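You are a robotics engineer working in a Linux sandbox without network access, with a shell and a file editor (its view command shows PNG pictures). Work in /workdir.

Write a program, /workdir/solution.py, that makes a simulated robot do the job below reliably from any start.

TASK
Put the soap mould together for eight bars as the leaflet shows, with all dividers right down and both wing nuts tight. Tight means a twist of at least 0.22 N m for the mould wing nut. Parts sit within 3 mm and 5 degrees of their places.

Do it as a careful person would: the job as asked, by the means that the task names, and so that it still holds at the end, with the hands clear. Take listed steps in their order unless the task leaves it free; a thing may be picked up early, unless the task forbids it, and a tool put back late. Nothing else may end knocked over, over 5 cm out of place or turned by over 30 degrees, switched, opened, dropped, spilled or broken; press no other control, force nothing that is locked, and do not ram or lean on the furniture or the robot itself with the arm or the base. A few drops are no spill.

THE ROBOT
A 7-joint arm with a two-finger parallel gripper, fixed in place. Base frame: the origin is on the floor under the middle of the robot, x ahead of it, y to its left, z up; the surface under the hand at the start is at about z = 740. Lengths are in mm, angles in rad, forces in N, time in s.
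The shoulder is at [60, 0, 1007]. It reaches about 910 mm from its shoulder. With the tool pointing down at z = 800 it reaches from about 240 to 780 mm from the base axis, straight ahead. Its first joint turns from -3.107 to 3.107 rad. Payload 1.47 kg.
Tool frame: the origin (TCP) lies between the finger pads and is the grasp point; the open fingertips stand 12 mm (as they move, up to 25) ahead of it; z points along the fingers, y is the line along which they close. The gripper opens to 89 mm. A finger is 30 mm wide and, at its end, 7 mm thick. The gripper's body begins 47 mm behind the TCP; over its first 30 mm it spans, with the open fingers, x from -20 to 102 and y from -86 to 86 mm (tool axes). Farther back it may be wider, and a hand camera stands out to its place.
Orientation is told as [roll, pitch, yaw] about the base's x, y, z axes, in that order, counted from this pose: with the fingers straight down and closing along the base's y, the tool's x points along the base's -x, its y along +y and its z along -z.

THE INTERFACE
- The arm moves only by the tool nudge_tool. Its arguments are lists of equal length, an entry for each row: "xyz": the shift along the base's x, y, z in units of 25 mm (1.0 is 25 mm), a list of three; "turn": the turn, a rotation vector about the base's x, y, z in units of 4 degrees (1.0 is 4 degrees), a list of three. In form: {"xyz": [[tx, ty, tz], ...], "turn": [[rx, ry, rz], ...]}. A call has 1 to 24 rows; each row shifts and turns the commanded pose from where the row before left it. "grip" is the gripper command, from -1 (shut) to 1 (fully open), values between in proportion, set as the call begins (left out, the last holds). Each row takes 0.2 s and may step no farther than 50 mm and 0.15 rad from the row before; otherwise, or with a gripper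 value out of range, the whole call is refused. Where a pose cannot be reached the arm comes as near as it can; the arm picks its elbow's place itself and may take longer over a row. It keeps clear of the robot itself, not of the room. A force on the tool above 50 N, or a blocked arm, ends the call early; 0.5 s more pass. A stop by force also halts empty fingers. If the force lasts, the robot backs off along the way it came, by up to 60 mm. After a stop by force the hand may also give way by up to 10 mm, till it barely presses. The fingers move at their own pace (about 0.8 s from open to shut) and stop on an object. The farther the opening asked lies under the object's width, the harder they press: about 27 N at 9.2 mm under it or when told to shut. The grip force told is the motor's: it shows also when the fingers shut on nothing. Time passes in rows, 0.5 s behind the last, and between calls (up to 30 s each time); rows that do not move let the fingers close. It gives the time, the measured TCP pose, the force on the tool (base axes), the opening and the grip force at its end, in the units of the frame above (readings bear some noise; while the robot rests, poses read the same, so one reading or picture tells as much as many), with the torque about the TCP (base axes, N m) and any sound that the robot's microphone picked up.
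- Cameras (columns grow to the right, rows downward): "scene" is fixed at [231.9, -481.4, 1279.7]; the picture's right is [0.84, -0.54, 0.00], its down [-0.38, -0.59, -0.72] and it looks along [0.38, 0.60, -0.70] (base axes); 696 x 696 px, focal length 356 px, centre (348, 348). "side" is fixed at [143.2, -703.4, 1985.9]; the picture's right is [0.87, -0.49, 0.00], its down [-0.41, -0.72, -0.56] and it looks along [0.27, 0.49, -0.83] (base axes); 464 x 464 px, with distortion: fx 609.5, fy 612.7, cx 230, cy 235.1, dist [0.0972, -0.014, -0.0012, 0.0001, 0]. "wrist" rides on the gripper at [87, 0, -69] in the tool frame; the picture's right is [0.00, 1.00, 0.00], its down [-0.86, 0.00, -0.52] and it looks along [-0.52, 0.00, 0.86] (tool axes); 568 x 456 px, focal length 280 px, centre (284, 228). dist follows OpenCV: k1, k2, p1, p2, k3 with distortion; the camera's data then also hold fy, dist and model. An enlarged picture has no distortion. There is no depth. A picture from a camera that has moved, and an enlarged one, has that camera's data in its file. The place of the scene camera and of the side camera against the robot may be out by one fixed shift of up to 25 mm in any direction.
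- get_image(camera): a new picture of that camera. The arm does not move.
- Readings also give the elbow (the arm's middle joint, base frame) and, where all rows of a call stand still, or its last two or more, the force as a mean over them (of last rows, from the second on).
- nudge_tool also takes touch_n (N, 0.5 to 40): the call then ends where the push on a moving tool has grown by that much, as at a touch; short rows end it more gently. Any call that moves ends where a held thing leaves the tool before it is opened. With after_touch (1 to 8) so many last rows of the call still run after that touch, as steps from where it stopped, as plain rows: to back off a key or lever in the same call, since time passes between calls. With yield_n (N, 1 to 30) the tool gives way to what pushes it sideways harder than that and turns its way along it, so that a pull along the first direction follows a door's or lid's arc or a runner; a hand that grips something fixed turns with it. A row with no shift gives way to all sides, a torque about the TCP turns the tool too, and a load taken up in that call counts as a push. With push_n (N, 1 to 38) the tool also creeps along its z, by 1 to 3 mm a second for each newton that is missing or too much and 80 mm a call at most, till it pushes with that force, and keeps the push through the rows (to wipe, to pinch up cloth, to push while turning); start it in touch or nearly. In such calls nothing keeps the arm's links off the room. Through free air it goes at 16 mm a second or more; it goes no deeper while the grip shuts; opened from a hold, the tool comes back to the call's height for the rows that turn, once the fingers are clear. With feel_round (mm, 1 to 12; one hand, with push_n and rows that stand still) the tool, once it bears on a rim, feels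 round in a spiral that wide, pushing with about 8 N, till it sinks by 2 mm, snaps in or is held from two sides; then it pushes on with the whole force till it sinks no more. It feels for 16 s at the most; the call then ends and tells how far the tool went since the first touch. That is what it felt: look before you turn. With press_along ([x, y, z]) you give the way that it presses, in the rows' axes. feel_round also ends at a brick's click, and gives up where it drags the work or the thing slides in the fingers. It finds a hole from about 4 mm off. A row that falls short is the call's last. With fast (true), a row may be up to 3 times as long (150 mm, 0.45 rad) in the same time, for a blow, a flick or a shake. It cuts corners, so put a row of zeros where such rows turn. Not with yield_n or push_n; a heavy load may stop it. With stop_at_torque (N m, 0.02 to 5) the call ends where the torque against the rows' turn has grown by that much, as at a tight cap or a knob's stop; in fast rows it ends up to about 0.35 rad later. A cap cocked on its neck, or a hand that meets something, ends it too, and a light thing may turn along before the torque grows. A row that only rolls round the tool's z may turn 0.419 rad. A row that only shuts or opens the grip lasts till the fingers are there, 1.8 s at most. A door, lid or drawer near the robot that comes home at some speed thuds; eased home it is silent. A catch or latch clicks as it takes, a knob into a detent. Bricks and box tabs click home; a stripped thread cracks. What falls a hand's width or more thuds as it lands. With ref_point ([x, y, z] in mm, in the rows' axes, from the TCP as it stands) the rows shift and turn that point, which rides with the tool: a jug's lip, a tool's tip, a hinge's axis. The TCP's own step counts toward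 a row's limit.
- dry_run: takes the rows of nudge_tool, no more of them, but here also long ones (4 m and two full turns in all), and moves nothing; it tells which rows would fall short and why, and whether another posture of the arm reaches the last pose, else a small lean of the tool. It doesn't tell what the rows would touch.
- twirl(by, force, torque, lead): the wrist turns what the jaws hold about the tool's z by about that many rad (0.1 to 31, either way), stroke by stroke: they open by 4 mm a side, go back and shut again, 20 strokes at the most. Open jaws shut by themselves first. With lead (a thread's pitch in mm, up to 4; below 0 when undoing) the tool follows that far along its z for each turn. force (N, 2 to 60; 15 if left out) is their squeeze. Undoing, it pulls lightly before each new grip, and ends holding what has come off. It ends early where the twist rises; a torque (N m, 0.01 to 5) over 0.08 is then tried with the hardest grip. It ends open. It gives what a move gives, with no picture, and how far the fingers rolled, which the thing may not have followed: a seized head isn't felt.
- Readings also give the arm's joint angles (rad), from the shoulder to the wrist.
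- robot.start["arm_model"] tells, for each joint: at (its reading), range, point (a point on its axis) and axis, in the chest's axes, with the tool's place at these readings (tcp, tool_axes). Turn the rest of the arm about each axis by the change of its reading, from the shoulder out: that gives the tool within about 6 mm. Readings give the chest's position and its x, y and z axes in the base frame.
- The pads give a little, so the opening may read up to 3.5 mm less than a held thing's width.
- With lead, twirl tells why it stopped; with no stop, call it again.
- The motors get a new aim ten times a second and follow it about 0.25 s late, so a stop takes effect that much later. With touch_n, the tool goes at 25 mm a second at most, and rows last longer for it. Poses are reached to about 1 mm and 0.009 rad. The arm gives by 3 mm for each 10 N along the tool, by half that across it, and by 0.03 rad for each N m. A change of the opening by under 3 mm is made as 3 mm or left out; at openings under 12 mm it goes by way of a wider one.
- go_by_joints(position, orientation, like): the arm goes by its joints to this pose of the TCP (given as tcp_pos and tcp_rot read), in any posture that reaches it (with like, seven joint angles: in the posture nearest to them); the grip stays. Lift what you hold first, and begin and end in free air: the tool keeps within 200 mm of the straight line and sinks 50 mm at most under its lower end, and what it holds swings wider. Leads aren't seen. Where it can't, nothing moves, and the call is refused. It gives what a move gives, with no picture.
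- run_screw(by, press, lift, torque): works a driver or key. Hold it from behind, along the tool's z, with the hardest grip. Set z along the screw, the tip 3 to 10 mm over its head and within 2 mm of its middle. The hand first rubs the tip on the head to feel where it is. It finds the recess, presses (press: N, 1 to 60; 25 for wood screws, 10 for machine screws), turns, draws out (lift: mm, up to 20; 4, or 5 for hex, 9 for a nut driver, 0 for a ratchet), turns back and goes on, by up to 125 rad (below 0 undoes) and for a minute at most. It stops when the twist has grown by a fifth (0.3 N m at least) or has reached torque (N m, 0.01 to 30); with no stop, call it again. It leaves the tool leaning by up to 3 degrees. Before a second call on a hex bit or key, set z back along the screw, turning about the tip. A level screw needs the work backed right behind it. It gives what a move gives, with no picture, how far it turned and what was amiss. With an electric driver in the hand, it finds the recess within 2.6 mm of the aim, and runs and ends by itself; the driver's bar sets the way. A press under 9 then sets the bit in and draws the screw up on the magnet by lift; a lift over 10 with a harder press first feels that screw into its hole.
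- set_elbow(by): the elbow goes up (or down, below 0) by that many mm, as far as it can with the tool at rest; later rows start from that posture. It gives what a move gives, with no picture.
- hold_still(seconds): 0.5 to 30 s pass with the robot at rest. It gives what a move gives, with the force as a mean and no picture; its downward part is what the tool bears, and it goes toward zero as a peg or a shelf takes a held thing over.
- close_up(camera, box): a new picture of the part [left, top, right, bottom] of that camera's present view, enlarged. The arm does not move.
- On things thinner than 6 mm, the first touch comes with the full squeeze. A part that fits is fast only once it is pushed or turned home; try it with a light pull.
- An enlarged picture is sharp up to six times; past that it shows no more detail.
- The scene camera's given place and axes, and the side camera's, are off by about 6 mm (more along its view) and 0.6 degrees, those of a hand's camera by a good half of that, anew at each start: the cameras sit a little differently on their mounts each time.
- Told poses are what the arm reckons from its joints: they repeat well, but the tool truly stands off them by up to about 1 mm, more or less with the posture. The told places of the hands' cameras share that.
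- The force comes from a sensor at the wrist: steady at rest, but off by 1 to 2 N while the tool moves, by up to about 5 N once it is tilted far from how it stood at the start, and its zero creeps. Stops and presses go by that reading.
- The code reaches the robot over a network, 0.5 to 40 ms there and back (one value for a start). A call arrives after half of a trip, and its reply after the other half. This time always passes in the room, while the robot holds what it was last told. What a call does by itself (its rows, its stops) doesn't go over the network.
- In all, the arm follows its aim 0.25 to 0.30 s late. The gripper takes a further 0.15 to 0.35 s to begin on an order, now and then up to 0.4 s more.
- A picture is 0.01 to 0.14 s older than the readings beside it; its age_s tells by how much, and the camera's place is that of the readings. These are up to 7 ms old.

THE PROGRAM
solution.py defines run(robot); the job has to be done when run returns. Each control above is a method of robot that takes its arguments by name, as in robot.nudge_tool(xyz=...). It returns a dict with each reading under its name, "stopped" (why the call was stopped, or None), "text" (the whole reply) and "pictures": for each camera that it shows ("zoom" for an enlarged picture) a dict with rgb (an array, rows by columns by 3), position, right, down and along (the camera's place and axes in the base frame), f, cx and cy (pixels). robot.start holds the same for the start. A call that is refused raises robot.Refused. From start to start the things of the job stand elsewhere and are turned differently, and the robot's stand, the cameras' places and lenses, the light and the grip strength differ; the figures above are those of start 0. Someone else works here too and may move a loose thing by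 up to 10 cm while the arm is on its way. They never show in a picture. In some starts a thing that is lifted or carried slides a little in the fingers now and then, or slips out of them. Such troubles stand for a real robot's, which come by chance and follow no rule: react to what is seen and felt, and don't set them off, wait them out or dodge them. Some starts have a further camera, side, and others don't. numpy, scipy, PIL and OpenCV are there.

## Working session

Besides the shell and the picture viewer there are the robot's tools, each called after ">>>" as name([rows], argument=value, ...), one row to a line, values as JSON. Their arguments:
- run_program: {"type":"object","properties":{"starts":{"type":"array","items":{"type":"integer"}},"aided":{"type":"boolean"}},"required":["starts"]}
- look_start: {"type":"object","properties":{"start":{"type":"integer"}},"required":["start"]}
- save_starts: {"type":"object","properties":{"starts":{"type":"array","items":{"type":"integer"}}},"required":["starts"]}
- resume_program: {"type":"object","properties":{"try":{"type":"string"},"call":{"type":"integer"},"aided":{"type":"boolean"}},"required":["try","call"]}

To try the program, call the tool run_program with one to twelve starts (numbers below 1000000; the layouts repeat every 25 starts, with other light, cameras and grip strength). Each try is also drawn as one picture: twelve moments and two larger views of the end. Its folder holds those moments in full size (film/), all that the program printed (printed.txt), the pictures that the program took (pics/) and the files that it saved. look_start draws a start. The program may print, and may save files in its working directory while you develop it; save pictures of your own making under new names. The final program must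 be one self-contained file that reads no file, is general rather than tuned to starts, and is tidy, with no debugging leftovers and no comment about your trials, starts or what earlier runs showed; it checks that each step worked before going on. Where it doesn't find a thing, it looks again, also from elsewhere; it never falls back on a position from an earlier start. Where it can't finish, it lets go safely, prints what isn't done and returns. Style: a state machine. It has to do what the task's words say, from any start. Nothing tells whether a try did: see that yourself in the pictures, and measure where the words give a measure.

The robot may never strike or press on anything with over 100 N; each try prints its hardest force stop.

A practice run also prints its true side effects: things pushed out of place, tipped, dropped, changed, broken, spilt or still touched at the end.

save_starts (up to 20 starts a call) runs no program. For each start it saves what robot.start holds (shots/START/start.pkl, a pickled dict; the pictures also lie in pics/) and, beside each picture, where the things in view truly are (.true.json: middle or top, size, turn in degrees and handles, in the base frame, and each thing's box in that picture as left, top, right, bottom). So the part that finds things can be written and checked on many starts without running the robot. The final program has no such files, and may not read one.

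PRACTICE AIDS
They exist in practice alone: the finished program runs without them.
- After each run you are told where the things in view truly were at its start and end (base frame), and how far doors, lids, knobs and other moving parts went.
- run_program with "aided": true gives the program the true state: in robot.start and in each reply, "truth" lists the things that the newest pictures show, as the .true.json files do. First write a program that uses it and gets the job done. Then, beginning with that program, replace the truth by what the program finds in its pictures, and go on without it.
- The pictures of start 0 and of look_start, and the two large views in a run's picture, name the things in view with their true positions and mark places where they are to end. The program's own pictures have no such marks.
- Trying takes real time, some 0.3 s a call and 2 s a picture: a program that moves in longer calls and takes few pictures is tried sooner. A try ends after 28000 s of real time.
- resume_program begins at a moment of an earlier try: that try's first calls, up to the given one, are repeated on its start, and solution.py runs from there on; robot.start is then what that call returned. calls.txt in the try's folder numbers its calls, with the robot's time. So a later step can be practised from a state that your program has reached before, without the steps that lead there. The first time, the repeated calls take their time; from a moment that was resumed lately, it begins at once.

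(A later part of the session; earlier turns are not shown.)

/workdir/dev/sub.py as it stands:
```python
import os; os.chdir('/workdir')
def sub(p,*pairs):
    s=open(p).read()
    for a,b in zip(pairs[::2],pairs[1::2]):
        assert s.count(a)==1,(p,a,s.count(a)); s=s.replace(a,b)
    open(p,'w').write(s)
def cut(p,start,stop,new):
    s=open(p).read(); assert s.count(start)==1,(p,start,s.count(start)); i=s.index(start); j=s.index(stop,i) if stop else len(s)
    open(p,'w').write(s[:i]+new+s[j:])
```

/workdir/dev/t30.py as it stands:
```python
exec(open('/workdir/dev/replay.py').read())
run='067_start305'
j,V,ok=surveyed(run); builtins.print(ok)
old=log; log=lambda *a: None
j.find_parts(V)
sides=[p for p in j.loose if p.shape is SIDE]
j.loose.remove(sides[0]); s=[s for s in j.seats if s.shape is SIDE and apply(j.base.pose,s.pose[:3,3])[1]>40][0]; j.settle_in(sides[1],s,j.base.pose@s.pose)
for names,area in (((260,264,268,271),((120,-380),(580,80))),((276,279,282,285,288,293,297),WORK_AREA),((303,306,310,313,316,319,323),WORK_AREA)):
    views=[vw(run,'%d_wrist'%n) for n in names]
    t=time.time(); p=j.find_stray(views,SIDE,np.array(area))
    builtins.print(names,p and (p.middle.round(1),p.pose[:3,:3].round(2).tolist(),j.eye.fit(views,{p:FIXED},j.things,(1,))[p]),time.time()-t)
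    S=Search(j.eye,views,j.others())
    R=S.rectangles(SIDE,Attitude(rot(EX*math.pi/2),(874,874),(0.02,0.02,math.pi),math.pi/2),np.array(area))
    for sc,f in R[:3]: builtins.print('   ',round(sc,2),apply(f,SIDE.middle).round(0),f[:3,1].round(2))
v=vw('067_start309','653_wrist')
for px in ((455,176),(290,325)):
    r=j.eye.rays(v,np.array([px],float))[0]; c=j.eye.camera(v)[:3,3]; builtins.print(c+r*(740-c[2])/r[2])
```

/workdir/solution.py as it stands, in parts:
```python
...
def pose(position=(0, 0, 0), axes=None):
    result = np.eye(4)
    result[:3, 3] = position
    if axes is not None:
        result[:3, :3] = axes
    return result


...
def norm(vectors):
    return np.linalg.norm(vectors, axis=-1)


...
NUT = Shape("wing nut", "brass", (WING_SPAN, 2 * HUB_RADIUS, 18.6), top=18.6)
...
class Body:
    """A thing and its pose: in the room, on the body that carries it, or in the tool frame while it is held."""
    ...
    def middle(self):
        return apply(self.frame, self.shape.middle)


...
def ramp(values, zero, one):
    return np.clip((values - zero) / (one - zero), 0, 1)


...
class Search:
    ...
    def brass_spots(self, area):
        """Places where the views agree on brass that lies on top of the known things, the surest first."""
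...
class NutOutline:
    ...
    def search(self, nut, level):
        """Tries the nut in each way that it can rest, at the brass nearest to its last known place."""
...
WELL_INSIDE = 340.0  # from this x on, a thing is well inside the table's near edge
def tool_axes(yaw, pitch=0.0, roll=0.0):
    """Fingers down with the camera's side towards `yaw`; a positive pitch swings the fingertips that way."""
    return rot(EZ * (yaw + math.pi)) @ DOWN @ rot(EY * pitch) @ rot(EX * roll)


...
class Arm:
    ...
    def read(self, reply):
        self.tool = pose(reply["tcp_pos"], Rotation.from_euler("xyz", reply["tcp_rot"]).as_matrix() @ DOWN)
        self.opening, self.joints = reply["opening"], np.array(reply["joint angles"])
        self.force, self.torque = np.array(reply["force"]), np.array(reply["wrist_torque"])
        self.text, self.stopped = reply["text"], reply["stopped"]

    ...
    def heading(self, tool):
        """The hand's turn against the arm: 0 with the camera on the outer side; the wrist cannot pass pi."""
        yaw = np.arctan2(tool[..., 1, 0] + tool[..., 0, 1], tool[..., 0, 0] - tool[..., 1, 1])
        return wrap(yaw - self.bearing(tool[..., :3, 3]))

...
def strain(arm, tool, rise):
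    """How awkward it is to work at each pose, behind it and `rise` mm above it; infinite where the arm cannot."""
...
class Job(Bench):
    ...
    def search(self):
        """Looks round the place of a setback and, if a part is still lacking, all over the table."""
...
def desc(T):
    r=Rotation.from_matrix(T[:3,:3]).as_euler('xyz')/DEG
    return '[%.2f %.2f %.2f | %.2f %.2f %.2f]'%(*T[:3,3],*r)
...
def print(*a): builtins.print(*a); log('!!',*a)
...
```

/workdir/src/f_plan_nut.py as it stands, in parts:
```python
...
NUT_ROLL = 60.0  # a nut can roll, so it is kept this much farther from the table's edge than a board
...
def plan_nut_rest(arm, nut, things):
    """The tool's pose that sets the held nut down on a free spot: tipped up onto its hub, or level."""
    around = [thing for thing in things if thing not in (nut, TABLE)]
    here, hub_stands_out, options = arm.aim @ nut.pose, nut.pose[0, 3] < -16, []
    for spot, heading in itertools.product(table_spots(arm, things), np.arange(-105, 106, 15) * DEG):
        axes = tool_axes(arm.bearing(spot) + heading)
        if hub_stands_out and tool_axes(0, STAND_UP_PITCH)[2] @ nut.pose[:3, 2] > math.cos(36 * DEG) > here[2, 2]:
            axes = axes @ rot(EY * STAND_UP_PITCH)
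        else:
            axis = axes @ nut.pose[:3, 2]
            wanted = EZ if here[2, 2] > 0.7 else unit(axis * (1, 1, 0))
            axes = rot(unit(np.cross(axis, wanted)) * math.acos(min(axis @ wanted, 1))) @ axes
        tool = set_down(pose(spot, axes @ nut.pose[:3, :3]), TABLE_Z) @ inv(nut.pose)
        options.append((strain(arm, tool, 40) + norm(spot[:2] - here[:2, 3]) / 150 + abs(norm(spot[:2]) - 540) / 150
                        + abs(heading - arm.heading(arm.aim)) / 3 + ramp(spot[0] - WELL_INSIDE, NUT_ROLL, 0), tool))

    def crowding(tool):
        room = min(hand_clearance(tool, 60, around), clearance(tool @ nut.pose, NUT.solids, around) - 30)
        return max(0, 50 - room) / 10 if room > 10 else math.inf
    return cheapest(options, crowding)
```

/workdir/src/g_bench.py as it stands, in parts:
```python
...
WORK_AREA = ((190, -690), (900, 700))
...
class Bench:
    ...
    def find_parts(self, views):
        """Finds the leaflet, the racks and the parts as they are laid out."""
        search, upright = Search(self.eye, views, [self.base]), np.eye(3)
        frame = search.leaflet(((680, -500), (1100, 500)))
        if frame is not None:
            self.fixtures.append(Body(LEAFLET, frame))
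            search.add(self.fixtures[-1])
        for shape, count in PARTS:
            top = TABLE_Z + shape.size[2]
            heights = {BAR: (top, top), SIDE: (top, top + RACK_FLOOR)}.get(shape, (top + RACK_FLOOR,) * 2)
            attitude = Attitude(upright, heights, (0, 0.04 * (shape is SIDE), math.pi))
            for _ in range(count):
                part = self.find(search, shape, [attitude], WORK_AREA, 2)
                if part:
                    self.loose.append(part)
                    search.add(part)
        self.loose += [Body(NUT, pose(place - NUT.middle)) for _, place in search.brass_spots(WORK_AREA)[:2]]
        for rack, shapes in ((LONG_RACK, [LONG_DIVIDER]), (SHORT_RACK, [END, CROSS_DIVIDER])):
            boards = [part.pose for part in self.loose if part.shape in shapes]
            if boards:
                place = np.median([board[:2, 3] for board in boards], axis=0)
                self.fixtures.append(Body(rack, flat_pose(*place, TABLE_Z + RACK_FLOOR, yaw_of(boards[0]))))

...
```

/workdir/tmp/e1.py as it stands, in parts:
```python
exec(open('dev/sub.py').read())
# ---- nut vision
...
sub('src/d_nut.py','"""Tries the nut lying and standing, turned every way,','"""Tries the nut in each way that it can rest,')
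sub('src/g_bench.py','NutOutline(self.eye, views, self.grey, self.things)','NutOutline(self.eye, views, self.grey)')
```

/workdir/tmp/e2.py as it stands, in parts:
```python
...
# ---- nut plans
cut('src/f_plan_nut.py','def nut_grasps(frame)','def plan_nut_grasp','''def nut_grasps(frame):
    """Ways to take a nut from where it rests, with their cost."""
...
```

```bash
cd /workdir; for s in 5 9; do echo "---- $s"; grep -E "^(==|!!|FAKE)" runs/072_start$s/log.txt | cut -c1-110 | tr '\n' ';'; echo; done; grep -A14 "== take_nut" runs/072_start5/log.txt | cut -c1-130 | head -64; grep -A14 "== take_nut" runs/072_start9/log.txt | cut -c1-130 | head -20;  grep -A32 "FAKE" runs/072_start5/log.txt | cut -c1-150
```

```text
---- 5
== survey #0;== choose #36;== study_nut #36;== take_nut #45;== put_nut_down #58;== choose #65;== study_nut #65;== take_nut #73;== put_nut_down #84;== choose #91;== slide #91;!! Setback: a long side has no room round it for the fingers;== inspect #99;!! Setback: a long side is not where it was;== search #108;== choose #121;== approach #121 LS c0.0 seat;== take #127;== carry #131;== touch_off #137;== enter #144;== sink #150;== choose #156;== approach #156 LS c10.0 [338.23 179.65 874.00 | -118.00 90.00 0.00];== take #160;!! Setback: the fingers met something beside the long side;== recover #162;== search #166;== choose #179;== approach #179 LS c7.3 [406.45 478.23 874.00 | 79.00 90.00 0.00];== take #184;== put_down #188;FAKE SLIDE;!! Setback: faked slide;== recover #191;== find_rest #193;== reset_grip #193;!! Setback: the long side has to be gripped anew;== inspect #203;== choose #212;== approach #212 LS c7.3 [406.45 478.23 874.00 | 79.00 90.00 0.00];== take #217;== put_down #221;== inspect #236;!! Setback: a long side is not where it was;== search #243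;== choose #256;== approach #256 LS c7.3 [364.52 130.20 874.00 | 62.00 90.00 0.00];== take #262;== put_down #266;== inspect #281;== choose #288;== approach #288 LS c9.1 seat;== take #293;== carry #297;== touch_off #307;== enter #314;== sink #320;== choose #326;
---- 9
== survey #0;== choose #36;== study_nut #36;== take_nut #44;== put_nut_down #56;== choose #64;== study_nut #64;!! Setback: a wing nut is not where it was;== search #71;== choose #88;== slide #88;!! Setback: a long side has no room round it for the fingers;== inspect #97;!! Setback: a long side is not where it was;== search #104;== choose #118;== approach #118 LS c0.0 seat;== take #122;== carry #126;== touch_off #135;== enter #142;== sink #148;== choose #154;== approach #154 LS c0.0 seat;== take #159;== carry #163;== touch_off #169;== enter #176;== sink #182;== choose #188;
== take_nut #45
 #46 n1 grip=-0.01 p 345.0 -320.3 805.2 F -0.3 0.2 -0.1 M -0.03 -0.05 0.01 o43.7  e -0.3 0.2 -0.1
 #47 n2  p 345.4 -320.9 789.1 F 0.0 0.0 0.0 M -0.01 0.00 0.01 o43.7  e 0.3 -0.1 -0.2
 #48 s by=100 p 345.2 -320.1 789.0 F 0.1 0.2 -0.2 M -0.03 0.01 0.01 o43.7 
 #49 n1  p 344.7 -321.1 789.2 F -0.2 0.1 0.0 M 0.00 -0.02 0.01 o43.7  e -0.4 -0.3 -0.1
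 #50 n7 touch=5 p 344.8 -321.4 768.7 F -0.1 0.3 -0.2 M -0.04 -0.01 0.01 o43.7  e -0.3 -0.6 0.4
 #51 n1  p 345.0 -321.5 767.4 F 0.0 0.1 -0.3 M -0.01 -0.01 0.01 o43.7  e -0.1 -0.7 0.1
 #52 n1  p 344.9 -320.4 767.6 F -0.1 0.0 -0.3 M 0.00 -0.01 0.00 o43.7  e -0.3 -0.0 0.4
 #53 n1  p 344.9 -320.5 767.7 F -0.2 0.0 -0.3 M -0.01 -0.03 0.00 o43.7  e -0.4 0.1 0.7
 #54 n9 touch=3 p 345.3 -320.8 764.6 F -0.1 0.2 0.2 M -0.02 0.01 0.00 o43.7 TOUCH7: e 0.0 -0.2 0.0
 #55 n1  p 345.3 -320.5 765.7 F 0.0 0.2 -0.3 M -0.03 0.01 0.00 o43.7  e 0.0 0.1 -0.1
 #56 n1 grip=-1.0 p 345.2 -320.5 765.7 F 0.0 0.3 -0.1 M -0.03 0.01 0.01 o33.9  e -0.1 0.1 -0.1
 #57 n5 touch=15 p 344.7 -321.3 795.5 F -0.1 0.2 -0.8 M -0.02 0.00 0.01 o33.9  e -0.6 -0.7 -0.3
  nut fit [12] 0.96 [-22.29 0.01 20.25 | -92.25 0.26 -90.27] held
== put_nut_down #58
--
== take_nut #73
 #74 n1 grip=-0.01 p 399.4 -311.4 805.1 F -0.1 0.1 -0.2 M -0.01 -0.01 0.01 o43.7  e -0.0 0.2 -0.2
 #75 n2  p 399.4 -311.7 789.3 F 0.0 0.2 -0.3 M -0.02 0.02 0.01 o43.7  e 0.0 0.1 -0.2
 #76 n1  p 399.1 -311.6 789.4 F -0.1 0.3 -0.3 M -0.03 0.00 0.01 o43.7  e -0.3 0.2 -0.1
 #77 n7 touch=5 p 398.9 -311.2 768.3 F -0.3 0.1 -0.1 M 0.00 -0.03 0.01 o43.7  e -0.5 0.6 -0.2
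 #78 n1  p 399.1 -311.2 767.5 F -0.1 0.2 -0.2 M -0.03 -0.01 0.00 o43.7  e -0.3 0.6 0.0
 #79 n1  p 399.2 -311.4 767.6 F -0.1 0.2 -0.1 M -0.03 -0.01 0.00 o43.7  e -0.3 0.7 0.2
 #80 n9 touch=3 p 399.3 -311.6 764.6 F -0.1 0.3 -0.1 M -0.05 -0.01 0.00 o43.7 TOUCH8: e -0.2 0.5 0.0
 #81 n1  p 399.3 -311.5 765.7 F -0.1 0.0 -0.5 M -0.01 -0.01 -0.01 o43.7  e -0.2 0.6 -0.1
 #82 n1 grip=-1.0 p 399.3 -311.6 765.7 F -0.2 0.1 -0.3 M -0.01 -0.01 0.00 o33.9  e -0.2 0.5 -0.1
 #83 n5 touch=15 p 398.9 -312.0 796.0 F -0.2 0.2 -0.3 M -0.03 -0.02 0.01 o33.9  e -0.6 0.1 0.2
  nut fit [16] 0.96 [-22.32 0.45 20.49 | -92.29 -0.13 -92.18] held
== put_nut_down #84
 #85 n22  p 350.8 -273.1 848.3 F 0.1 -0.5 -0.3 M 0.04 -0.01 0.04 o33.9  e -0.7 0.3 0.1
 #86 n4  p 351.6 -274.0 786.0 F -0.1 -0.2 -0.5 M 0.05 -0.03 0.01 o33.9  e 0.1 -0.6 -0.5
== take_nut #44
 #45 n1 grip=-0.01 p 333.3 -249.8 805.2 F 0.1 0.1 0.0 M -0.01 0.02 0.00 o44.1  e 0.2 0.3 -0.1
 #46 n2  p 333.6 -250.3 789.3 F 0.2 0.2 0.3 M -0.04 0.03 0.00 o44.1  e 0.1 -0.2 0.0
 #47 n1  p 333.4 -250.2 789.4 F 0.2 0.2 0.2 M -0.04 0.03 0.00 o44.1  e -0.1 -0.1 0.1
 #48 n7 touch=5 p 333.5 -250.3 768.6 F 0.1 0.3 0.1 M -0.05 0.02 0.00 o44.1  e 0.0 -0.2 0.3
 #49 n1  p 333.2 -250.4 767.2 F 0.2 0.2 0.1 M -0.03 0.04 0.00 o44.1  e -0.3 -0.3 -0.1
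 #50 n1  p 334.1 -249.5 767.5 F 0.4 0.2 -0.3 M -0.03 0.05 0.00 o44.1  e 0.4 0.4 0.2
 #51 n1  p 333.5 -250.4 767.4 F 0.3 0.0 -0.2 M 0.00 0.05 0.00 o44.1  e 0.2 -0.1 0.2
 #52 n9 touch=3 p 333.2 -250.1 764.3 F 0.4 0.1 0.2 M -0.02 0.06 -0.01 o44.1 TOUCH8: e -0.1 0.2 0.0
 #53 n1  p 333.1 -250.1 765.3 F 0.0 0.1 -0.1 M -0.01 0.01 -0.01 o44.1  e -0.2 0.2 -0.2
 #54 n1 grip=-1.0 p 333.1 -250.1 765.3 F 0.0 0.0 0.1 M -0.01 0.01 -0.01 o33.9  e -0.2 0.2 -0.2
 #55 n19 touch=15 p 403.4 -250.0 795.7 F 0.2 -0.2 -0.6 M 0.02 0.03 0.00 o33.9  e 0.1 0.3 0.2
  nut fit [12] 0.95 [-22.65 0.01 19.72 | -92.90 0.40 -89.89] held
== put_nut_down #56
 #57 n24  p 414.8 -339.5 847.2 F 0.4 0.4 -0.2 M -0.06 0.06 -0.03 o33.9 
FAKE SLIDE
!! Setback: faked slide
== recover #191
 #192 h secon=0.5 p 401.0 294.7 958.7 F 0.1 -0.1 -1.5 M 0.01 0.01 0.01 o56.0 
 #193 n15 touch=8 p 401.7 294.9 1019.0 F 0.3 0.0 -1.7 M 0.00 0.04 0.01 o56.0  e 1.1 -0.4 0.1
== find_rest #193
== reset_grip #193
!! Setback: the long side has to be gripped anew
 #194 n10  p 315.5 378.4 1147.1 F 0.4 0.6 -1.8 M -0.09 0.06 0.00 o56.0  e 0.9 -0.1 -0.7
 #195 s by=100 p 315.1 378.3 1147.8 F 0.3 0.9 -1.6 M -0.11 0.05 0.01 o56.0 
 #196 n10  p 367.3 456.9 981.8 F 0.4 0.5 -1.5 M -0.07 0.06 0.00 o56.0  e 0.2 0.4 -0.3
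 #197 n24 touch=8 p 367.2 456.4 922.1 F 0.2 0.5 -1.8 M -0.07 0.04 0.01 o56.0 
 #198 n24 touch=8 p 367.0 456.8 862.1 F 0.4 0.6 -1.6 M -0.08 0.06 0.01 o56.0 
 #199 n24 touch=8 p 367.2 456.4 802.1 F 0.2 0.6 -1.6 M -0.09 0.03 0.01 o56.0 
 #200 n15 touch=8 p 366.9 457.0 767.6 F -1.4 -1.4 5.5 M -0.26 -0.05 -0.06 o56.0  e -0.2 0.5 2.9
 #201 n1  p 367.1 456.9 767.7 F 0.2 0.4 0.2 M -0.13 0.03 -0.03 o56.0  e 0.0 0.4 0.1
 #202 n1 grip=0.58 p 367.1 456.8 767.5 F 0.4 0.5 -0.2 M -0.07 0.07 0.00 o69.7  e 0.0 0.3 -0.1
 #203 n6  p 379.6 479.6 815.9 F 0.3 0.7 -0.1 M -0.09 0.04 0.01 o69.7  e -0.4 0.7 -0.3
== inspect #203
 #204 n1 grip=1.0 p 380.3 479.2 815.7 F 0.2 0.3 -0.4 M -0.07 0.04 0.00 o88.8  e 0.3 0.3 -0.5
 #205 n9  p 402.7 380.6 851.8 F 0.4 -0.1 -0.2 M 0.01 0.06 0.01 o88.8  e -0.4 -0.4 0.1
 #206 s by=100 p 403.0 381.5 851.6 F 0.1 -0.1 -0.3 M 0.02 0.01 0.01 o88.8 
 #207 n1  p 402.7 381.0 851.7 F 0.2 -0.2 -0.2 M 0.03 0.04 0.02 o88.8  e -0.4 0.0 0.0
 #209 n5  p 290.6 457.5 851.8 F 0.1 -0.6 0.2 M 0.07 0.01 0.01 o88.8  e 0.4 -0.7 0.1
 #210 s by=100 p 289.7 457.9 851.8 F 0.1 -0.4 -0.3 M 0.08 0.02 0.02 o88.8 
 #211 n1  p 290.8 458.6 851.9 F -0.1 -0.2 -0.1 M 0.03 -0.01 0.00 o88.8  e 0.6 0.4 0.2
  best v[37, 38] LS 311/311 e38 [385.88 434.17 746.52 | -89.91 0.08 -119.93] d[-0.25  0.48 -0.53  0.09 -0.07  0.08]
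  best v[37, 38] LS 311/311 e38 [385.88 434.17 746.52 | -89.91 0.08 -119.93] d[0. 0. 0. 0. 0. 0.]
  best v[37, 38] LS 311/311 e38 [385.86 434.18 746.43 | -90.03 0.08 -119.94] d[ 0.    0.09 -0.03 -0.12  0.    0.  ]
  best v[37, 38] LS 311/311 e38 [385.90 434.16 746.61 | -89.79 0.08 -119.93] d[-0.01 -0.18  0.05  0.23 -0.01  0.  ]
  best v[37, 38] LS 311/311 e38 [385.83 434.18 746.34 | -90.15 0.08 -119.94] d[ 0.01  0.27 -0.08 -0.36  0.01  0.  ]
  best v[37, 38] LS 311/311 e38 [385.94 434.14 746.71 | -89.65 0.08 -119.92] d[-0.02 -0.38  0.11  0.5  -0.02 -0.  ]
== choose #212
```

```bash
cd /workdir; python3 - <<'E'
exec(open('dev/sub.py').read())
sub('src/g_bench.py','''        self.loose += [Body(NUT, pose(place - NUT.middle)) for _, place in search.brass_spots(WORK_AREA)[:2]]
''','''        nuts = [Body(NUT, pose(place - NUT.middle)) for _, place in search.brass_spots(WORK_AREA)[:2]]
        self.loose += sorted(nuts, key=lambda nut: -nut.middle[0])  # the inner one first: it may be in the other's way
''')
sub('src/f_plan_nut.py','''        options.append((strain(arm, tool, 40) + norm(spot[:2] - here[:2, 3]) / 150 + abs(norm(spot[:2]) - 540) / 150
                        + abs(heading - arm.heading(arm.aim)) / 3 + ramp(spot[0] - WELL_INSIDE, NUT_ROLL, 0), tool))''',
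'''        near_edge = ramp(spot[0] - WELL_INSIDE, NUT_ROLL, 0)
        options.append((strain(arm, tool, 40) + norm(spot[:2] - here[:2, 3]) / 150 + abs(norm(spot[:2]) - 540) / 150
                        + abs(heading - arm.heading(arm.aim)) / 3 + 2 * near_edge, tool))''')
E
cat src/[a-y]_*.py > solution.py; python3 -m py_compile solution.py; awk 'length>120' solution.py; cp solution.py final_073.py; diff final_068.py solution.py; python3 -c "
exec(open('/workdir/dev/t30.py').read().split('for names,area')[0])
builtins.print([p.middle for p in j.loose if p.shape is NUT])
n=[p for p in j.loose if p.shape is NUT][0]; n.held=True; n.pose=P(-22.3,0,20.2,-92,0,-90); j.arm.aim=pose((400,-310,796),tool_axes(-1.4)); builtins.print(desc(plan_nut_rest(j.arm,n,j.things)@n.pose))"
```

```text
594c594,597
<     """A way to rest: the turn that brings a face up, that face's heights, and the span of its roll, pitch and yaw."""
---
>     """A way to rest: the turn that brings a face up, that face's heights, and the span of its roll, pitch and yaw.
> 
>     For a board on end, whose top may be too near to the camera to be in view, a broad face is given a `tilt`.
>     """
597a601
>     tilt: float = 0.0
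677c681
<             axes = Rotation.from_euler("xyz", angles).as_matrix()
---
>             axes = Rotation.from_euler("xyz", angles + EY * attitude.tilt).as_matrix()
810a815
> WELL_INSIDE = 340.0  # from this x on, a thing is well inside the table's near edge
987c992,993
<                 station[1] = np.clip(station[1], *distances)
---
>                 over_table = (WELL_INSIDE - self.shoulder[0]) / max(math.cos(station[0]), 0.5)
>                 station[1] = max(np.clip(station[1], *distances), over_table if self.holding else 0)
1252c1258
<     return [spot for spot in spots if spot[0] > 340 and min(sideways) - 200 < spot[1] < max(sideways) + 200]
---
>     return [spot for spot in spots if spot[0] > WELL_INSIDE and min(sideways) - 200 < spot[1] < max(sideways) + 200]
1268c1274
<     """The tool's pose that stands a held board on a free spot near by."""
---
>     """The tool's pose that sets a held board down level, on a free spot near by."""
1269a1276,1277
>     stance = min((turned_over(shape, EX, quarters * math.pi / 2) for quarters in range(4)),
>                  key=lambda turn: (turn @ grasp.holding)[2, 2])
1271c1279
<         rest = resting(flat_pose(*spot, yaw), shape, TABLE_Z)
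---
>         rest = resting(flat_pose(*spot, yaw) @ stance, shape, TABLE_Z)
1498a1507
> NUT_ROLL = 60.0  # a nut can roll, so it is kept this much farther from the table's edge than a board
1558a1568,1578
> def plan_nut_lift(arm, around):
>     """The way up for a nut just taken; near the table's edge it leads inwards first, as far as there is room."""
>     way = [shift(z=6) @ arm.aim]
>     while way[-1][0, 3] < WELL_INSIDE + NUT_ROLL:
>         tool = shift(10) @ way[-1]
>         if strain(arm, tool, 40) == math.inf or hand_clearance(tool, arm.opening, around) < 20:
>             break
>         way.append(tool)
>     return way + [shift(z=24) @ way[-1]]
> 
> 
1571a1592
>         near_edge = ramp(spot[0] - WELL_INSIDE, NUT_ROLL, 0)
1573c1594
<                         + abs(heading - arm.heading(arm.aim)) / 3, tool))
---
>                         + abs(heading - arm.heading(arm.aim)) / 3 + 2 * near_edge, tool))
1733a1755,1767
>     def scan_over_tall(self, views, shape):
>         """Views from high over a board that seems to stand on end, its top out of these views; empty if none does."""
>         length = shape.size[0]
>         on_end = Attitude(rot(EX * math.pi / 2), (TABLE_Z + length / 2,) * 2, (0.02, 0.02, math.pi), math.pi / 2)
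>         score, frame = Search(self.eye, views, self.others()).rectangles(shape, on_end, WORK_AREA)[0]
>         if score < 0.3:
>             return []
>         self.fixtures.append(Body(shape, frame))
>         try:
>             return self.scan_round(self.fixtures[-1].middle, TABLE_Z + length + 210)
>         finally:
>             self.fixtures.pop()
> 
1818c1852,1853
<         self.loose += [Body(NUT, pose(place - NUT.middle)) for _, place in search.brass_spots(WORK_AREA)[:2]]
---
>         nuts = [Body(NUT, pose(place - NUT.middle)) for _, place in search.brass_spots(WORK_AREA)[:2]]
>         self.loose += sorted(nuts, key=lambda nut: -nut.middle[0])  # the inner one first: it may be in the other's way
2459c2494,2498
<                 self.gather(self.scan_table(mirrored), WORK_AREA)
---
>                 views = self.scan_table(mirrored)
>                 self.gather(views, WORK_AREA)
>                 higher = SIDE in self.lacking() and self.scan_over_tall(views, SIDE)
>                 if higher:
>                     self.gather(views + higher, WORK_AREA)
2481c2520
<             return self.lay_down
---
>             return self.lay_down if self.load.shape in DIVIDERS else self.reset_grip
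2483,2484c2522,2524
<         self.plan = plan_shifting(self.arm, self.base, self.load, seats, self.things, held=self.plan.grasp)
<         return self.put_down if self.plan else self.lay_down
---
>         plan = plan_shifting(self.arm, self.base, self.load, seats, self.things, held=self.plan.grasp)
>         self.plan = plan or self.plan
>         return self.put_down if plan else self.lay_down
2588c2628
<         if not arm.line(shift(z=30) @ arm.aim, step=6, touch_n=15):
---
>         if not arm.line(*plan_nut_lift(arm, self.others()), step=6, touch_n=15):
True
[array([ 397. , -300. ,  749.3]), array([ 349. , -336. ,  749.3])]
[361.96 -447.68 743.30 | 25.00 0.00 139.00]
```

>>> run_program(starts=[325,327,329,330,331,333,334,344,347,349])

```text
start 325: the program ran to its end; ended at 1178 s after 756 calls; force stops 0; side effects: none; picture: runs/073_start325/film.png
truly, at the start (base frame, mm): soap mould base middle [529.0, 79.0, 786.0], turned -11.0 degrees; long mould side middle [409.0, 455.0, 772.0], turned -46.0 degrees; long mould side middle [627.0, 248.0, 768.0], turned 178.0 degrees; short mould end middle [535.0, -137.0, 771.0], turned -180.0 degrees; short mould end middle [535.0, -313.0, 771.0], turned 0.0 degrees; long divider middle [535.0, 382.0, 771.0], turned -90.0 degrees; cross divider middle [535.0, -181.0, 771.0], turned 0.0 degrees; cross divider middle [535.0, -225.0, 771.0], turned 0.0 degrees; cross divider middle [535.0, -269.0, 771.0], turned 0.0 degrees; teal clamp bar middle [742.0, 292.0, 750.0], turned -3.0 degrees; teal clamp bar middle [740.0, -289.0, 750.0], turned 76.0 degrees; mould wing nut middle [533.0, -462.0, 748.0], turned 54.0 degrees; mould wing nut middle [550.0, -377.0, 748.0], turned -15.0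 degrees
truly, at the end (base frame, mm): soap mould base middle [530.0, 79.0, 786.0], turned -11.0 degrees; long mould side middle [518.0, 13.0, 783.0], turned -11.0 degrees; long mould side middle [542.0, 145.0, 783.0], turned 169.0 degrees; short mould end middle [423.0, 99.0, 786.0], turned -101.0 degrees; short mould end middle [636.0, 60.0, 786.0], turned 79.0 degrees; long divider middle [530.0, 79.0, 786.0], turned 170.0 degrees; cross divider middle [479.0, 89.0, 786.0], turned -101.0 degrees; cross divider middle [581.0, 69.0, 786.0], turned 79.0 degrees; cross divider middle [530.0, 80.0, 786.0], turned -101.0 degrees; teal clamp bar middle [410.0, 102.0, 813.0], turned -101.0 degrees; teal clamp bar middle [650.0, 56.0, 813.0], turned -101.0 degrees; mould wing nut middle [410.0, 102.0, 832.0], turned -103.0 degrees; mould wing nut middle [649.0, 57.0, 832.0], turned -116.0 degrees
The mould is together.

start 327: the program ran to its end; ended at 1220 s after 755 calls; force stops 0; side effects: none; picture: runs/073_start327/film.png
truly, at the start (base frame, mm): soap mould base middle [586.0, 31.0, 786.0], turned -87.0 degrees; long mould side middle [485.0, 332.0, 774.0], turned -90.0 degrees; long mould side middle [354.0, 214.0, 768.0], turned -118.0 degrees; short mould end middle [535.0, -187.0, 771.0], turned -180.0 degrees; short mould end middle [535.0, -363.0, 771.0], turned 0.0 degrees; long divider middle [535.0, 332.0, 771.0], turned -90.0 degrees; cross divider middle [535.0, -231.0, 771.0], turned 0.0 degrees; cross divider middle [535.0, -275.0, 771.0], turned 0.0 degrees; cross divider middle [535.0, -319.0, 771.0], turned 0.0 degrees; teal clamp bar middle [780.0, 247.0, 750.0], turned 19.0 degrees; teal clamp bar middle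 [672.0, -227.0, 750.0], turned -84.0 degrees; mould wing nut middle [395.0, -508.0, 748.0], turned -56.0 degrees; mould wing nut middle [600.0, -423.0, 748.0], turned -49.0 degrees
truly, at the end (base frame, mm): soap mould base middle [585.0, 31.0, 786.0], turned -88.0 degrees; long mould side middle [652.0, 33.0, 783.0], turned 92.0 degrees; long mould side middle [518.0, 27.0, 783.0], turned -88.0 degrees; short mould end middle [581.0, 139.0, 786.0], turned -178.0 degrees; short mould end middle [591.0, -78.0, 786.0], turned 2.0 degrees; long divider middle [586.0, 30.0, 786.0], turned -88.0 degrees; cross divider middle [586.0, 30.0, 786.0], turned 2.0 degrees; cross divider middle [588.0, -22.0, 786.0], turned 2.0 degrees; cross divider middle [584.0, 82.0, 786.0], turned 2.0 degrees; teal clamp bar middle [591.0, -91.0, 813.0], turned 3.0 degrees; teal clamp bar middle [580.0, 153.0, 813.0], turned 2.0 degrees; mould wing nut middle [590.0, -91.0, 832.0], turned -136.0 degrees; mould wing nut middle [580.0, 153.0, 832.0], turned -99.0 degrees; soap mould leaflet middle [848.0, -89.0, 873.0], turned -78.0 degrees
The mould is together.

start 329: the program ran to its end; ended at 1220 s after 751 calls; force stops 0; side effects: none; picture: runs/073_start329/film.png
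truly, at the start (base frame, mm): soap mould base middle [566.0, 24.0, 786.0], turned -175.0 degrees; long mould side middle [298.0, 240.0, 768.0], turned 73.0 degrees; long mould side middle [585.0, 282.0, 774.0], turned 90.0 degrees; short mould end middle [535.0, -237.0, 771.0], turned -180.0 degrees; short mould end middle [535.0, -413.0, 771.0], turned 0.0 degrees; long divider middle [535.0, 282.0, 771.0], turned -90.0 degrees; cross divider middle [535.0, -281.0, 771.0], turned 0.0 degrees; cross divider middle [535.0, -325.0, 771.0], turned 0.0 degrees; cross divider middle [535.0, -369.0, 771.0], turned 0.0 degrees; teal clamp bar middle [723.0, 340.0, 750.0], turned -34.0 degrees; teal clamp bar middle [735.0, -334.0, 750.0], turned 106.0 degrees; mould wing nut middle [439.0, -454.0, 748.0], turned -69.0 degrees; mould wing nut middle [514.0, -486.0, 748.0], turned -3.0 degrees
truly, at the end (base frame, mm): soap mould base middle [567.0, 24.0, 786.0], turned -175.0 degrees; long mould side middle [573.0, -42.0, 783.0], turned 5.0 degrees; long mould side middle [561.0, 91.0, 783.0], turned -175.0 degrees; short mould end middle [674.0, 34.0, 786.0], turned 95.0 degrees; short mould end middle [459.0, 15.0, 786.0], turned -85.0 degrees; long divider middle [567.0, 25.0, 786.0], turned -175.0 degrees; cross divider middle [515.0, 20.0, 786.0], turned 95.0 degrees; cross divider middle [567.0, 25.0, 786.0], turned 95.0 degrees; cross divider middle [619.0, 30.0, 786.0], turned 95.0 degrees; teal clamp bar middle [446.0, 13.0, 813.0], turned -85.0 degrees; teal clamp bar middle [689.0, 35.0, 813.0], turned -85.0 degrees; mould wing nut middle [688.0, 35.0, 832.0], turned -108.0 degrees; mould wing nut middle [445.0, 13.0, 832.0], turned -116.0 degrees; soap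 mould leaflet middle [882.0, -14.0, 873.0], turned -91.0 degrees
The mould is together.

start 330: the program ran to its end; ended at 1189 s after 745 calls; force stops 0; side effects: none; picture: runs/073_start330/film.png
truly, at the start (base frame, mm): soap mould base middle [602.0, 12.0, 786.0], turned -5.0 degrees; long mould side middle [435.0, 448.0, 768.0], turned -120.0 degrees; long mould side middle [379.0, 68.0, 768.0], turned -105.0 degrees; short mould end middle [535.0, -187.0, 771.0], turned -180.0 degrees; short mould end middle [535.0, -363.0, 771.0], turned 0.0 degrees; long divider middle [535.0, 332.0, 771.0], turned -90.0 degrees; cross divider middle [535.0, -231.0, 771.0], turned 0.0 degrees; cross divider middle [535.0, -275.0, 771.0], turned 0.0 degrees; cross divider middle [535.0, -319.0, 771.0], turned 0.0 degrees; teal clamp bar middle [767.0, 225.0, 750.0], turned 74.0 degrees; teal clamp bar middle [845.0, -190.0, 750.0], turned 20.0 degrees; mould wing nut middle [344.0, -333.0, 748.0], turned 177.0 degrees; mould wing nut middle [397.0, -301.0, 748.0], turned 9.0 degrees
truly, at the end (base frame, mm): soap mould base middle [602.0, 12.0, 786.0], turned -5.0 degrees; long mould side middle [608.0, 79.0, 783.0], turned 175.0 degrees; long mould side middle [596.0, -55.0, 783.0], turned -5.0 degrees; short mould end middle [494.0, 21.0, 786.0], turned -95.0 degrees; short mould end middle [709.0, 2.0, 786.0], turned 85.0 degrees; long divider middle [602.0, 12.0, 786.0], turned 175.0 degrees; cross divider middle [550.0, 17.0, 786.0], turned -95.0 degrees; cross divider middle [654.0, 8.0, 786.0], turned -95.0 degrees; cross divider middle [602.0, 12.0, 786.0], turned -95.0 degrees; teal clamp bar middle [722.0, 1.0, 813.0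], turned 85.0 degrees; teal clamp bar middle [480.0, 23.0, 813.0], turned 85.0 degrees; mould wing nut middle [723.0, 1.0, 832.0], turned -123.0 degrees; mould wing nut middle [480.0, 23.0, 832.0], turned -118.0 degrees; soap mould leaflet middle [939.0, 108.0, 873.0], turned -84.0 degrees
The mould is together.

start 331: the program ran to its end; ended at 1180 s after 746 calls; force stops 0; side effects: none; picture: runs/073_start331/film.png
truly, at the start (base frame, mm): soap mould base middle [546.0, 3.0, 786.0], turned 89.0 degrees; long mould side middle [286.0, 143.0, 768.0], turned -67.0 degrees; long mould side middle [585.0, 332.0, 774.0], turned 90.0 degrees; short mould end middle [535.0, -187.0, 771.0], turned -180.0 degrees; short mould end middle [535.0, -363.0, 771.0], turned 0.0 degrees; long divider middle [535.0, 332.0, 771.0], turned -90.0 degrees; cross divider middle [535.0, -231.0, 771.0], turned 0.0 degrees; cross divider middle [535.0, -275.0, 771.0], turned 0.0 degrees; cross divider middle [535.0, -319.0, 771.0], turned 0.0 degrees; teal clamp bar middle [671.0, 317.0, 750.0], turned -74.0 degrees; teal clamp bar middle [695.0, -182.0, 750.0], turned 103.0 degrees; mould wing nut middle [441.0, -416.0, 748.0], turned 148.0 degrees; mould wing nut middle [583.0, -480.0, 748.0], turned -19.0 degrees
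truly, at the end (base frame, mm): soap mould base middle [545.0, 3.0, 786.0], turned 88.0 degrees; long mould side middle [478.0, 5.0, 783.0], turned -92.0 degrees; long mould side middle [612.0, 1.0, 783.0], turned 88.0 degrees; short mould end middle [548.0, 110.0, 786.0], turned 178.0 degrees; short mould end middle [543.0, -106.0, 786.0], turned -2.0 degrees; long divider middle [545.0, 2.0, 786.0], turned -92.0 degrees; cross divider middle [545.0, 2.0, 786.0], turned -2.0 degrees; cross divider middle [547.0, 54.0, 786.0], turned -2.0 degrees; cross divider middle [544.0, -50.0, 786.0], turned -2.0 degrees; teal clamp bar middle [548.0, 125.0, 813.0], turned 179.0 degrees; teal clamp bar middle [542.0, -119.0, 813.0], turned 179.0 degrees; mould wing nut middle [548.0, 125.0, 832.0], turned -100.0 degrees; mould wing nut middle [542.0, -119.0, 832.0], turned -134.0 degrees; soap mould leaflet middle [890.0, 112.0, 873.0], turned -100.0 degrees
The mould is together.

start 333: the program ran to its end; ended at 1183 s after 733 calls; force stops 0; side effects: none; picture: runs/073_start333/film.png
truly, at the start (base frame, mm): soap mould base middle [484.0, 200.0, 786.0], turned -167.0 degrees; long mould side middle [402.0, 368.0, 768.0], turned -175.0 degrees; long mould side middle [585.0, 532.0, 774.0], turned 90.0 degrees; short mould end middle [535.0, 13.0, 771.0], turned -180.0 degrees; short mould end middle [535.0, -163.0, 771.0], turned 0.0 degrees; long divider middle [535.0, 532.0, 771.0], turned -90.0 degrees; cross divider middle [535.0, -31.0, 771.0], turned 0.0 degrees; cross divider middle [535.0, -75.0, 771.0], turned 0.0 degrees; cross divider middle [535.0, -119.0, 771.0], turned 0.0 degrees; teal clamp bar middle [740.0, 408.0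, 750.0], turned 56.0 degrees; teal clamp bar middle [664.0, -96.0, 750.0], turned 73.0 degrees; mould wing nut middle [319.0, -240.0, 748.0], turned -46.0 degrees; mould wing nut middle [731.0, -261.0, 748.0], turned -88.0 degrees
truly, at the end (base frame, mm): soap mould base middle [484.0, 200.0, 786.0], turned -167.0 degrees; long mould side middle [469.0, 266.0, 783.0], turned -167.0 degrees; long mould side middle [500.0, 135.0, 783.0], turned 13.0 degrees; short mould end middle [379.0, 176.0, 786.0], turned -77.0 degrees; short mould end middle [590.0, 224.0, 786.0], turned 103.0 degrees; long divider middle [485.0, 201.0, 786.0], turned 13.0 degrees; cross divider middle [536.0, 212.0, 786.0], turned -77.0 degrees; cross divider middle [485.0, 200.0, 786.0], turned -77.0 degrees; cross divider middle [434.0, 188.0, 786.0], turned 103.0 degrees; teal clamp bar middle [603.0, 228.0, 813.0], turned 103.0 degrees; teal clamp bar middle [366.0, 172.0, 813.0], turned 103.0 degrees; mould wing nut middle [365.0, 172.0, 832.0], turned -87.0 degrees; mould wing nut middle [603.0, 228.0, 832.0], turned 94.0 degrees
The mould is together.

start 334: the program ran to its end; ended at 1197 s after 747 calls; force stops 0; side effects: none; picture: runs/073_start334/film.png
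truly, at the start (base frame, mm): soap mould base middle [446.0, 84.0, 786.0], turned 4.0 degrees; long mould side middle [435.0, 406.0, 768.0], turned -90.0 degrees; long mould side middle [585.0, 382.0, 774.0], turned 90.0 degrees; short mould end middle [535.0, -137.0, 771.0], turned -180.0 degrees; short mould end middle [535.0, -313.0, 771.0], turned 0.0 degrees; long divider middle [535.0, 382.0, 771.0], turned -90.0 degrees; cross divider middle [535.0, -181.0, 771.0], turned 0.0 degrees; cross divider middle [535.0, -225.0, 771.0], turned 0.0 degrees; cross divider middle [535.0, -269.0, 771.0], turned 0.0 degrees; teal clamp bar middle [673.0, 317.0, 750.0], turned -86.0 degrees; teal clamp bar middle [826.0, -237.0, 750.0], turned -151.0 degrees; mould wing nut middle [311.0, -374.0, 748.0], turned -107.0 degrees; mould wing nut middle [345.0, -253.0, 748.0], turned -106.0 degrees
truly, at the end (base frame, mm): soap mould base middle [445.0, 84.0, 786.0], turned 4.0 degrees; long mould side middle [440.0, 151.0, 783.0], turned -176.0 degrees; long mould side middle [450.0, 17.0, 783.0], turned 4.0 degrees; short mould end middle [337.0, 76.0, 786.0], turned -86.0 degrees; short mould end middle [553.0, 92.0, 786.0], turned 94.0 degrees; long divider middle [445.0, 84.0, 786.0], turned -176.0 degrees; cross divider middle [393.0, 80.0, 786.0], turned -86.0 degrees; cross divider middle [446.0, 84.0, 786.0], turned -86.0 degrees; cross divider middle [497.0, 87.0, 786.0], turned 94.0 degrees; teal clamp bar middle [567.0, 93.0, 813.0], turned -86.0 degrees; teal clamp bar middle [324.0, 74.0, 813.0], turned -86.0 degrees; mould wing nut middle [323.0, 75.0, 832.0], turned -104.0 degrees; mould wing nut middle [566.0, 93.0, 832.0], turned -115.0 degrees
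The mould is together.

start 344: the program ran to its end; ended at 1431 s after 907 calls; force stops 0; side effects: none; picture: runs/073_start344/film.png
truly, at the start (base frame, mm): soap mould base middle [726.0, -45.0, 786.0], turned -20.0 degrees; long mould side middle [535.0, 232.0, 774.0], turned -90.0 degrees; long mould side middle [417.0, 52.0, 768.0], turned -59.0 degrees; short mould end middle [585.0, -287.0, 771.0], turned -180.0 degrees; short mould end middle [585.0, -463.0, 771.0], turned 0.0 degrees; long divider middle [585.0, 232.0, 771.0], turned -90.0 degrees; cross divider middle [585.0, -331.0, 771.0], turned 0.0 degrees; cross divider middle [585.0, -375.0, 771.0], turned 0.0 degrees; cross divider middle [585.0, -419.0, 771.0], turned 0.0 degrees; teal clamp bar middle [739.0, 245.0, 750.0], turned 66.0 degrees; teal clamp bar middle [796.0, -303.0, 750.0], turned -66.0 degrees; mould wing nut middle [359.0, -447.0, 748.0], turned 142.0 degrees; mould wing nut middle [432.0, -308.0, 748.0], turned 85.0 degrees
truly, at the end (base frame, mm): soap mould base middle [635.0, -48.0, 786.0], turned -38.0 degrees; long mould side middle [677.0, 5.0, 783.0], turned 142.0 degrees; long mould side middle [594.0, -101.0, 783.0], turned -38.0 degrees; short mould end middle [550.0, 18.0, 786.0], turned -128.0 degrees; short mould end middle [720.0, -115.0, 786.0], turned 52.0 degrees; long divider middle [635.0, -49.0, 786.0], turned 142.0 degrees; cross divider middle [676.0, -81.0, 786.0], turned 52.0 degrees; cross divider middle [594.0, -17.0, 786.0], turned 52.0 degrees; cross divider middle [635.0, -48.0, 786.0], turned 52.0 degrees; teal clamp bar middle [539.0, 27.0, 813.0], turned 52.0 degrees; teal clamp bar middle [731.0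, -123.0, 813.0], turned 52.0 degrees; mould wing nut middle [539.0, 27.0, 832.0], turned -127.0 degrees; mould wing nut middle [731.0, -123.0, 832.0], turned -140.0 degrees; soap mould leaflet middle [1014.0, -80.0, 873.0], turned -90.0 degrees
The mould is together.

start 347: the program ran to its end; ended at 1184 s after 746 calls; force stops 0; side effects: none; picture: runs/073_start347/film.png
truly, at the start (base frame, mm): soap mould base middle [608.0, 39.0, 786.0], turned -20.0 degrees; long mould side middle [485.0, 332.0, 774.0], turned -90.0 degrees; long mould side middle [585.0, 332.0, 774.0], turned 90.0 degrees; short mould end middle [535.0, -187.0, 771.0], turned 180.0 degrees; short mould end middle [535.0, -363.0, 771.0], turned 0.0 degrees; long divider middle [535.0, 332.0, 771.0], turned -90.0 degrees; cross divider middle [535.0, -231.0, 771.0], turned 0.0 degrees; cross divider middle [535.0, -275.0, 771.0], turned 0.0 degrees; cross divider middle [535.0, -319.0, 771.0], turned 0.0 degrees; teal clamp bar middle [732.0, 357.0, 750.0], turned 66.0 degrees; teal clamp bar middle [732.0, -209.0, 750.0], turned -14.0 degrees; mould wing nut middle [557.0, -518.0, 748.0], turned 36.0 degrees; mould wing nut middle [696.0, -338.0, 749.0], turned 23.0 degrees
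truly, at the end (base frame, mm): soap mould base middle [608.0, 39.0, 786.0], turned -20.0 degrees; long mould side middle [631.0, 102.0, 783.0], turned 160.0 degrees; long mould side middle [585.0, -24.0, 783.0], turned -20.0 degrees; short mould end middle [507.0, 76.0, 786.0], turned -110.0 degrees; short mould end middle [710.0, 2.0, 786.0], turned 70.0 degrees; long divider middle [608.0, 39.0, 786.0], turned 160.0 degrees; cross divider middle [559.0, 57.0, 786.0], turned 70.0 degrees; cross divider middle [608.0, 40.0, 786.0], turned 70.0 degrees; cross divider middle [657.0, 21.0, 786.0], turned 70.0 degrees; teal clamp bar middle [494.0, 81.0, 813.0], turned -110.0 degrees; teal clamp bar middle [723.0, -2.0, 813.0], turned 71.0 degrees; mould wing nut middle [493.0, 80.0, 832.0], turned -88.0 degrees; mould wing nut middle [722.0, -3.0, 832.0], turned 58.0 degrees; soap mould leaflet middle [905.0, 78.0, 873.0], turned -87.0 degrees
The mould is together.

start 349: the program ran to its end; ended at 1428 s after 868 calls; force stops 0; side effects: none; picture: runs/073_start349/film.png
truly, at the start (base frame, mm): soap mould base middle [586.0, 12.0, 786.0], turned 10.0 degrees; long mould side middle [485.0, 332.0, 774.0], turned -90.0 degrees; long mould side middle [592.0, 297.0, 775.0], turned 80.0 degrees; short mould end middle [535.0, -187.0, 771.0], turned -180.0 degrees; short mould end middle [535.0, -363.0, 771.0], turned 0.0 degrees; long divider middle [535.0, 332.0, 771.0], turned -90.0 degrees; cross divider middle [535.0, -231.0, 771.0], turned 0.0 degrees; cross divider middle [535.0, -275.0, 771.0], turned 0.0 degrees; cross divider middle [535.0, -319.0, 771.0], turned 0.0 degrees; teal clamp bar middle [791.0, 273.0, 750.0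], turned 176.0 degrees; teal clamp bar middle [674.0, -372.0, 750.0], turned 67.0 degrees; mould wing nut middle [354.0, -483.0, 748.0], turned -62.0 degrees; mould wing nut middle [517.0, -533.0, 748.0], turned -161.0 degrees
truly, at the end (base frame, mm): soap mould base middle [585.0, 12.0, 786.0], turned 10.0 degrees; long mould side middle [574.0, 78.0, 783.0], turned -170.0 degrees; long mould side middle [597.0, -54.0, 783.0], turned 10.0 degrees; short mould end middle [692.0, 30.0, 786.0], turned 100.0 degrees; short mould end middle [479.0, -6.0, 786.0], turned -80.0 degrees; long divider middle [586.0, 12.0, 786.0], turned -170.0 degrees; cross divider middle [636.0, 21.0, 786.0], turned -80.0 degrees; cross divider middle [585.0, 12.0, 786.0], turned -80.0 degrees; cross divider middle [534.0, 4.0, 786.0], turned 100.0 degrees; teal clamp bar middle [705.0, 33.0, 813.0], turned -80.0 degrees; teal clamp bar middle [465.0, -8.0, 813.0], turned 99.0 degrees; mould wing nut middle [465.0, -9.0, 832.0], turned -98.0 degrees; mould wing nut middle [705.0, 33.0, 832.0], turned -123.0 degrees; soap mould leaflet middle [929.0, -2.0, 873.0], turned -90.0 degrees
Setback: the long side has been wedged
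Setback: the part has left the fingers
Setback: the long side has been wedged
Setback: the long side has to be gripped anew
Setback: a wing nut is not where it was
The mould is together.
```

```bash
cd /workdir; cmp solution.py runs/073_start349/solution.py && echo same; grep -nE "open\(|pickle|truth|import |log\(|TODO|start [0-9]" solution.py; grep -n "print(" solution.py; sed -n 1,22p solution.py; python3 - <<'E'
import numpy as np
# base, 2 sides, 2 ends, long divider, 3 cross dividers, 2 bars, 2 nuts: x, y, yaw as told after the runs
R={325:"530 79 -11 518 13 -11 542 145 169 423 99 -101 636 60 79 530 79 170 479 89 -101 581 69 79 530 80 -101 410 102 -101 650 56 -101 410 102 0 649 57 0",
327:"585 31 -88 652 33 92 518 27 -88 581 139 -178 591 -78 2 586 30 -88 586 30 2 588 -22 2 584 82 2 591 -91 3 580 153 2 590 -91 0 580 153 0",
329:"567 24 -175 573 -42 5 561 91 -175 674 34 95 459 15 -85 567 25 -175 515 20 95 567 25 95 619 30 95 446 13 -85 689 35 -85 688 35 0 445 13 0",
330:"602 12 -5 608 79 175 596 -55 -5 494 21 -95 709 2 85 602 12 175 550 17 -95 654 8 -95 602 12 -95 722 1 85 480 23 85 723 1 0 480 23 0",
331:"545 3 88 478 5 -92 612 1 88 548 110 178 543 -106 -2 545 2 -92 545 2 -2 547 54 -2 544 -50 -2 548 125 179 542 -119 179 548 125 0 542 -119 0",
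333:"484 200 -167 469 266 -167 500 135 13 379 176 -77 590 224 103 485 201 13 536 212 -77 485 200 -77 434 188 103 603 228 103 366 172 103 365 172 0 603 228 0",
334:"445 84 4 440 151 -176 450 17 4 337 76 -86 553 92 94 445 84 -176 393 80 -86 446 84 -86 497 87 94 567 93 -86 324 74 -86 323 75 0 566 93 0",
344:"635 -48 -38 677 5 142 594 -101 -38 550 18 -128 720 -115 52 635 -49 142 676 -81 52 594 -17 52 635 -48 52 539 27 52 731 -123 52 539 27 0 731 -123 0",
347:"608 39 -20 631 102 160 585 -24 -20 507 76 -110 710 2 70 608 39 160 559 57 70 608 40 70 657 21 70 494 81 -110 723 -2 71 493 80 0 722 -3 0",
349:"585 12 10 574 78 -170 597 -54 10 692 30 100 479 -6 -80 586 12 -170 636 21 -80 585 12 -80 534 4 100 705 33 -80 465 -8 99 465 -9 0 705 33 0"}
S=[([67j,-67j],0)]*2+[([107.8,-107.8],90)]*2+[([0],0)]+[([-52,0,52],90)]*3+[([122,-122],90)]*2+[([122,-122],None)]*2
for k,s in R.items():
    a=np.array(s.split(),float).reshape(-1,3); b=a[0]; d=[];t=[]
    for p,(seats,yaw) in zip(a[1:],S):
        z=complex(*(p-b)[:2])*np.exp(-1j*np.radians(b[2])); d.append(min(abs(z-q) for q in seats))
        if yaw is not None: t.append(abs((p[2]-b[2]-yaw+90)%180-90))
    print(k,'worst mm %.1f deg %.0f'%(max(d),max(t)))
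E
```

```text
same
6:import functools
7:import itertools
8:import math
9:import re
10:from dataclasses import dataclass, replace
12:import cv2
13:import numpy as np
14:from scipy import ndimage, optimize
15:from scipy.spatial.transform import Rotation
409:        brightness = np.log(cv2.GaussianBlur(view.rgb.sum(axis=2), (0, 0), 0.8) + 60)
2012:        print("Setback:", reason)
2569:        print("Not done:", ", ".join(seat.name for seat in self.seats if not seat.part))
2578:        print("The hand may not be clear.")
2584:        print("The mould is together." if done else "The mould does not look as the leaflet shows it.")
"""Puts the eight-bar soap mould together, step by step as its leaflet shows.

Lengths are in mm, angles in rad, forces in N. A pose is a 4 x 4 matrix. The frame of a
board-like part has its origin in the middle of its top face, x along it and z up.
"""
import functools
import itertools
import math
import re
from dataclasses import dataclass, replace

import cv2
import numpy as np
from scipy import ndimage, optimize
from scipy.spatial.transform import Rotation

DEG = math.pi / 180
EX, EY, EZ = np.eye(3)


# ---------------------------------------------------------------- poses

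325 worst mm 1.6 deg 1
327 worst mm 2.6 deg 1
329 worst mm 1.5 deg 0
330 worst mm 1.6 deg 0
331 worst mm 2.2 deg 1
333 worst mm 1.4 deg 0
334 worst mm 1.6 deg 0
344 worst mm 1.0 deg 0
347 worst mm 1.0 deg 1
349 worst mm 1.2 deg 1
```

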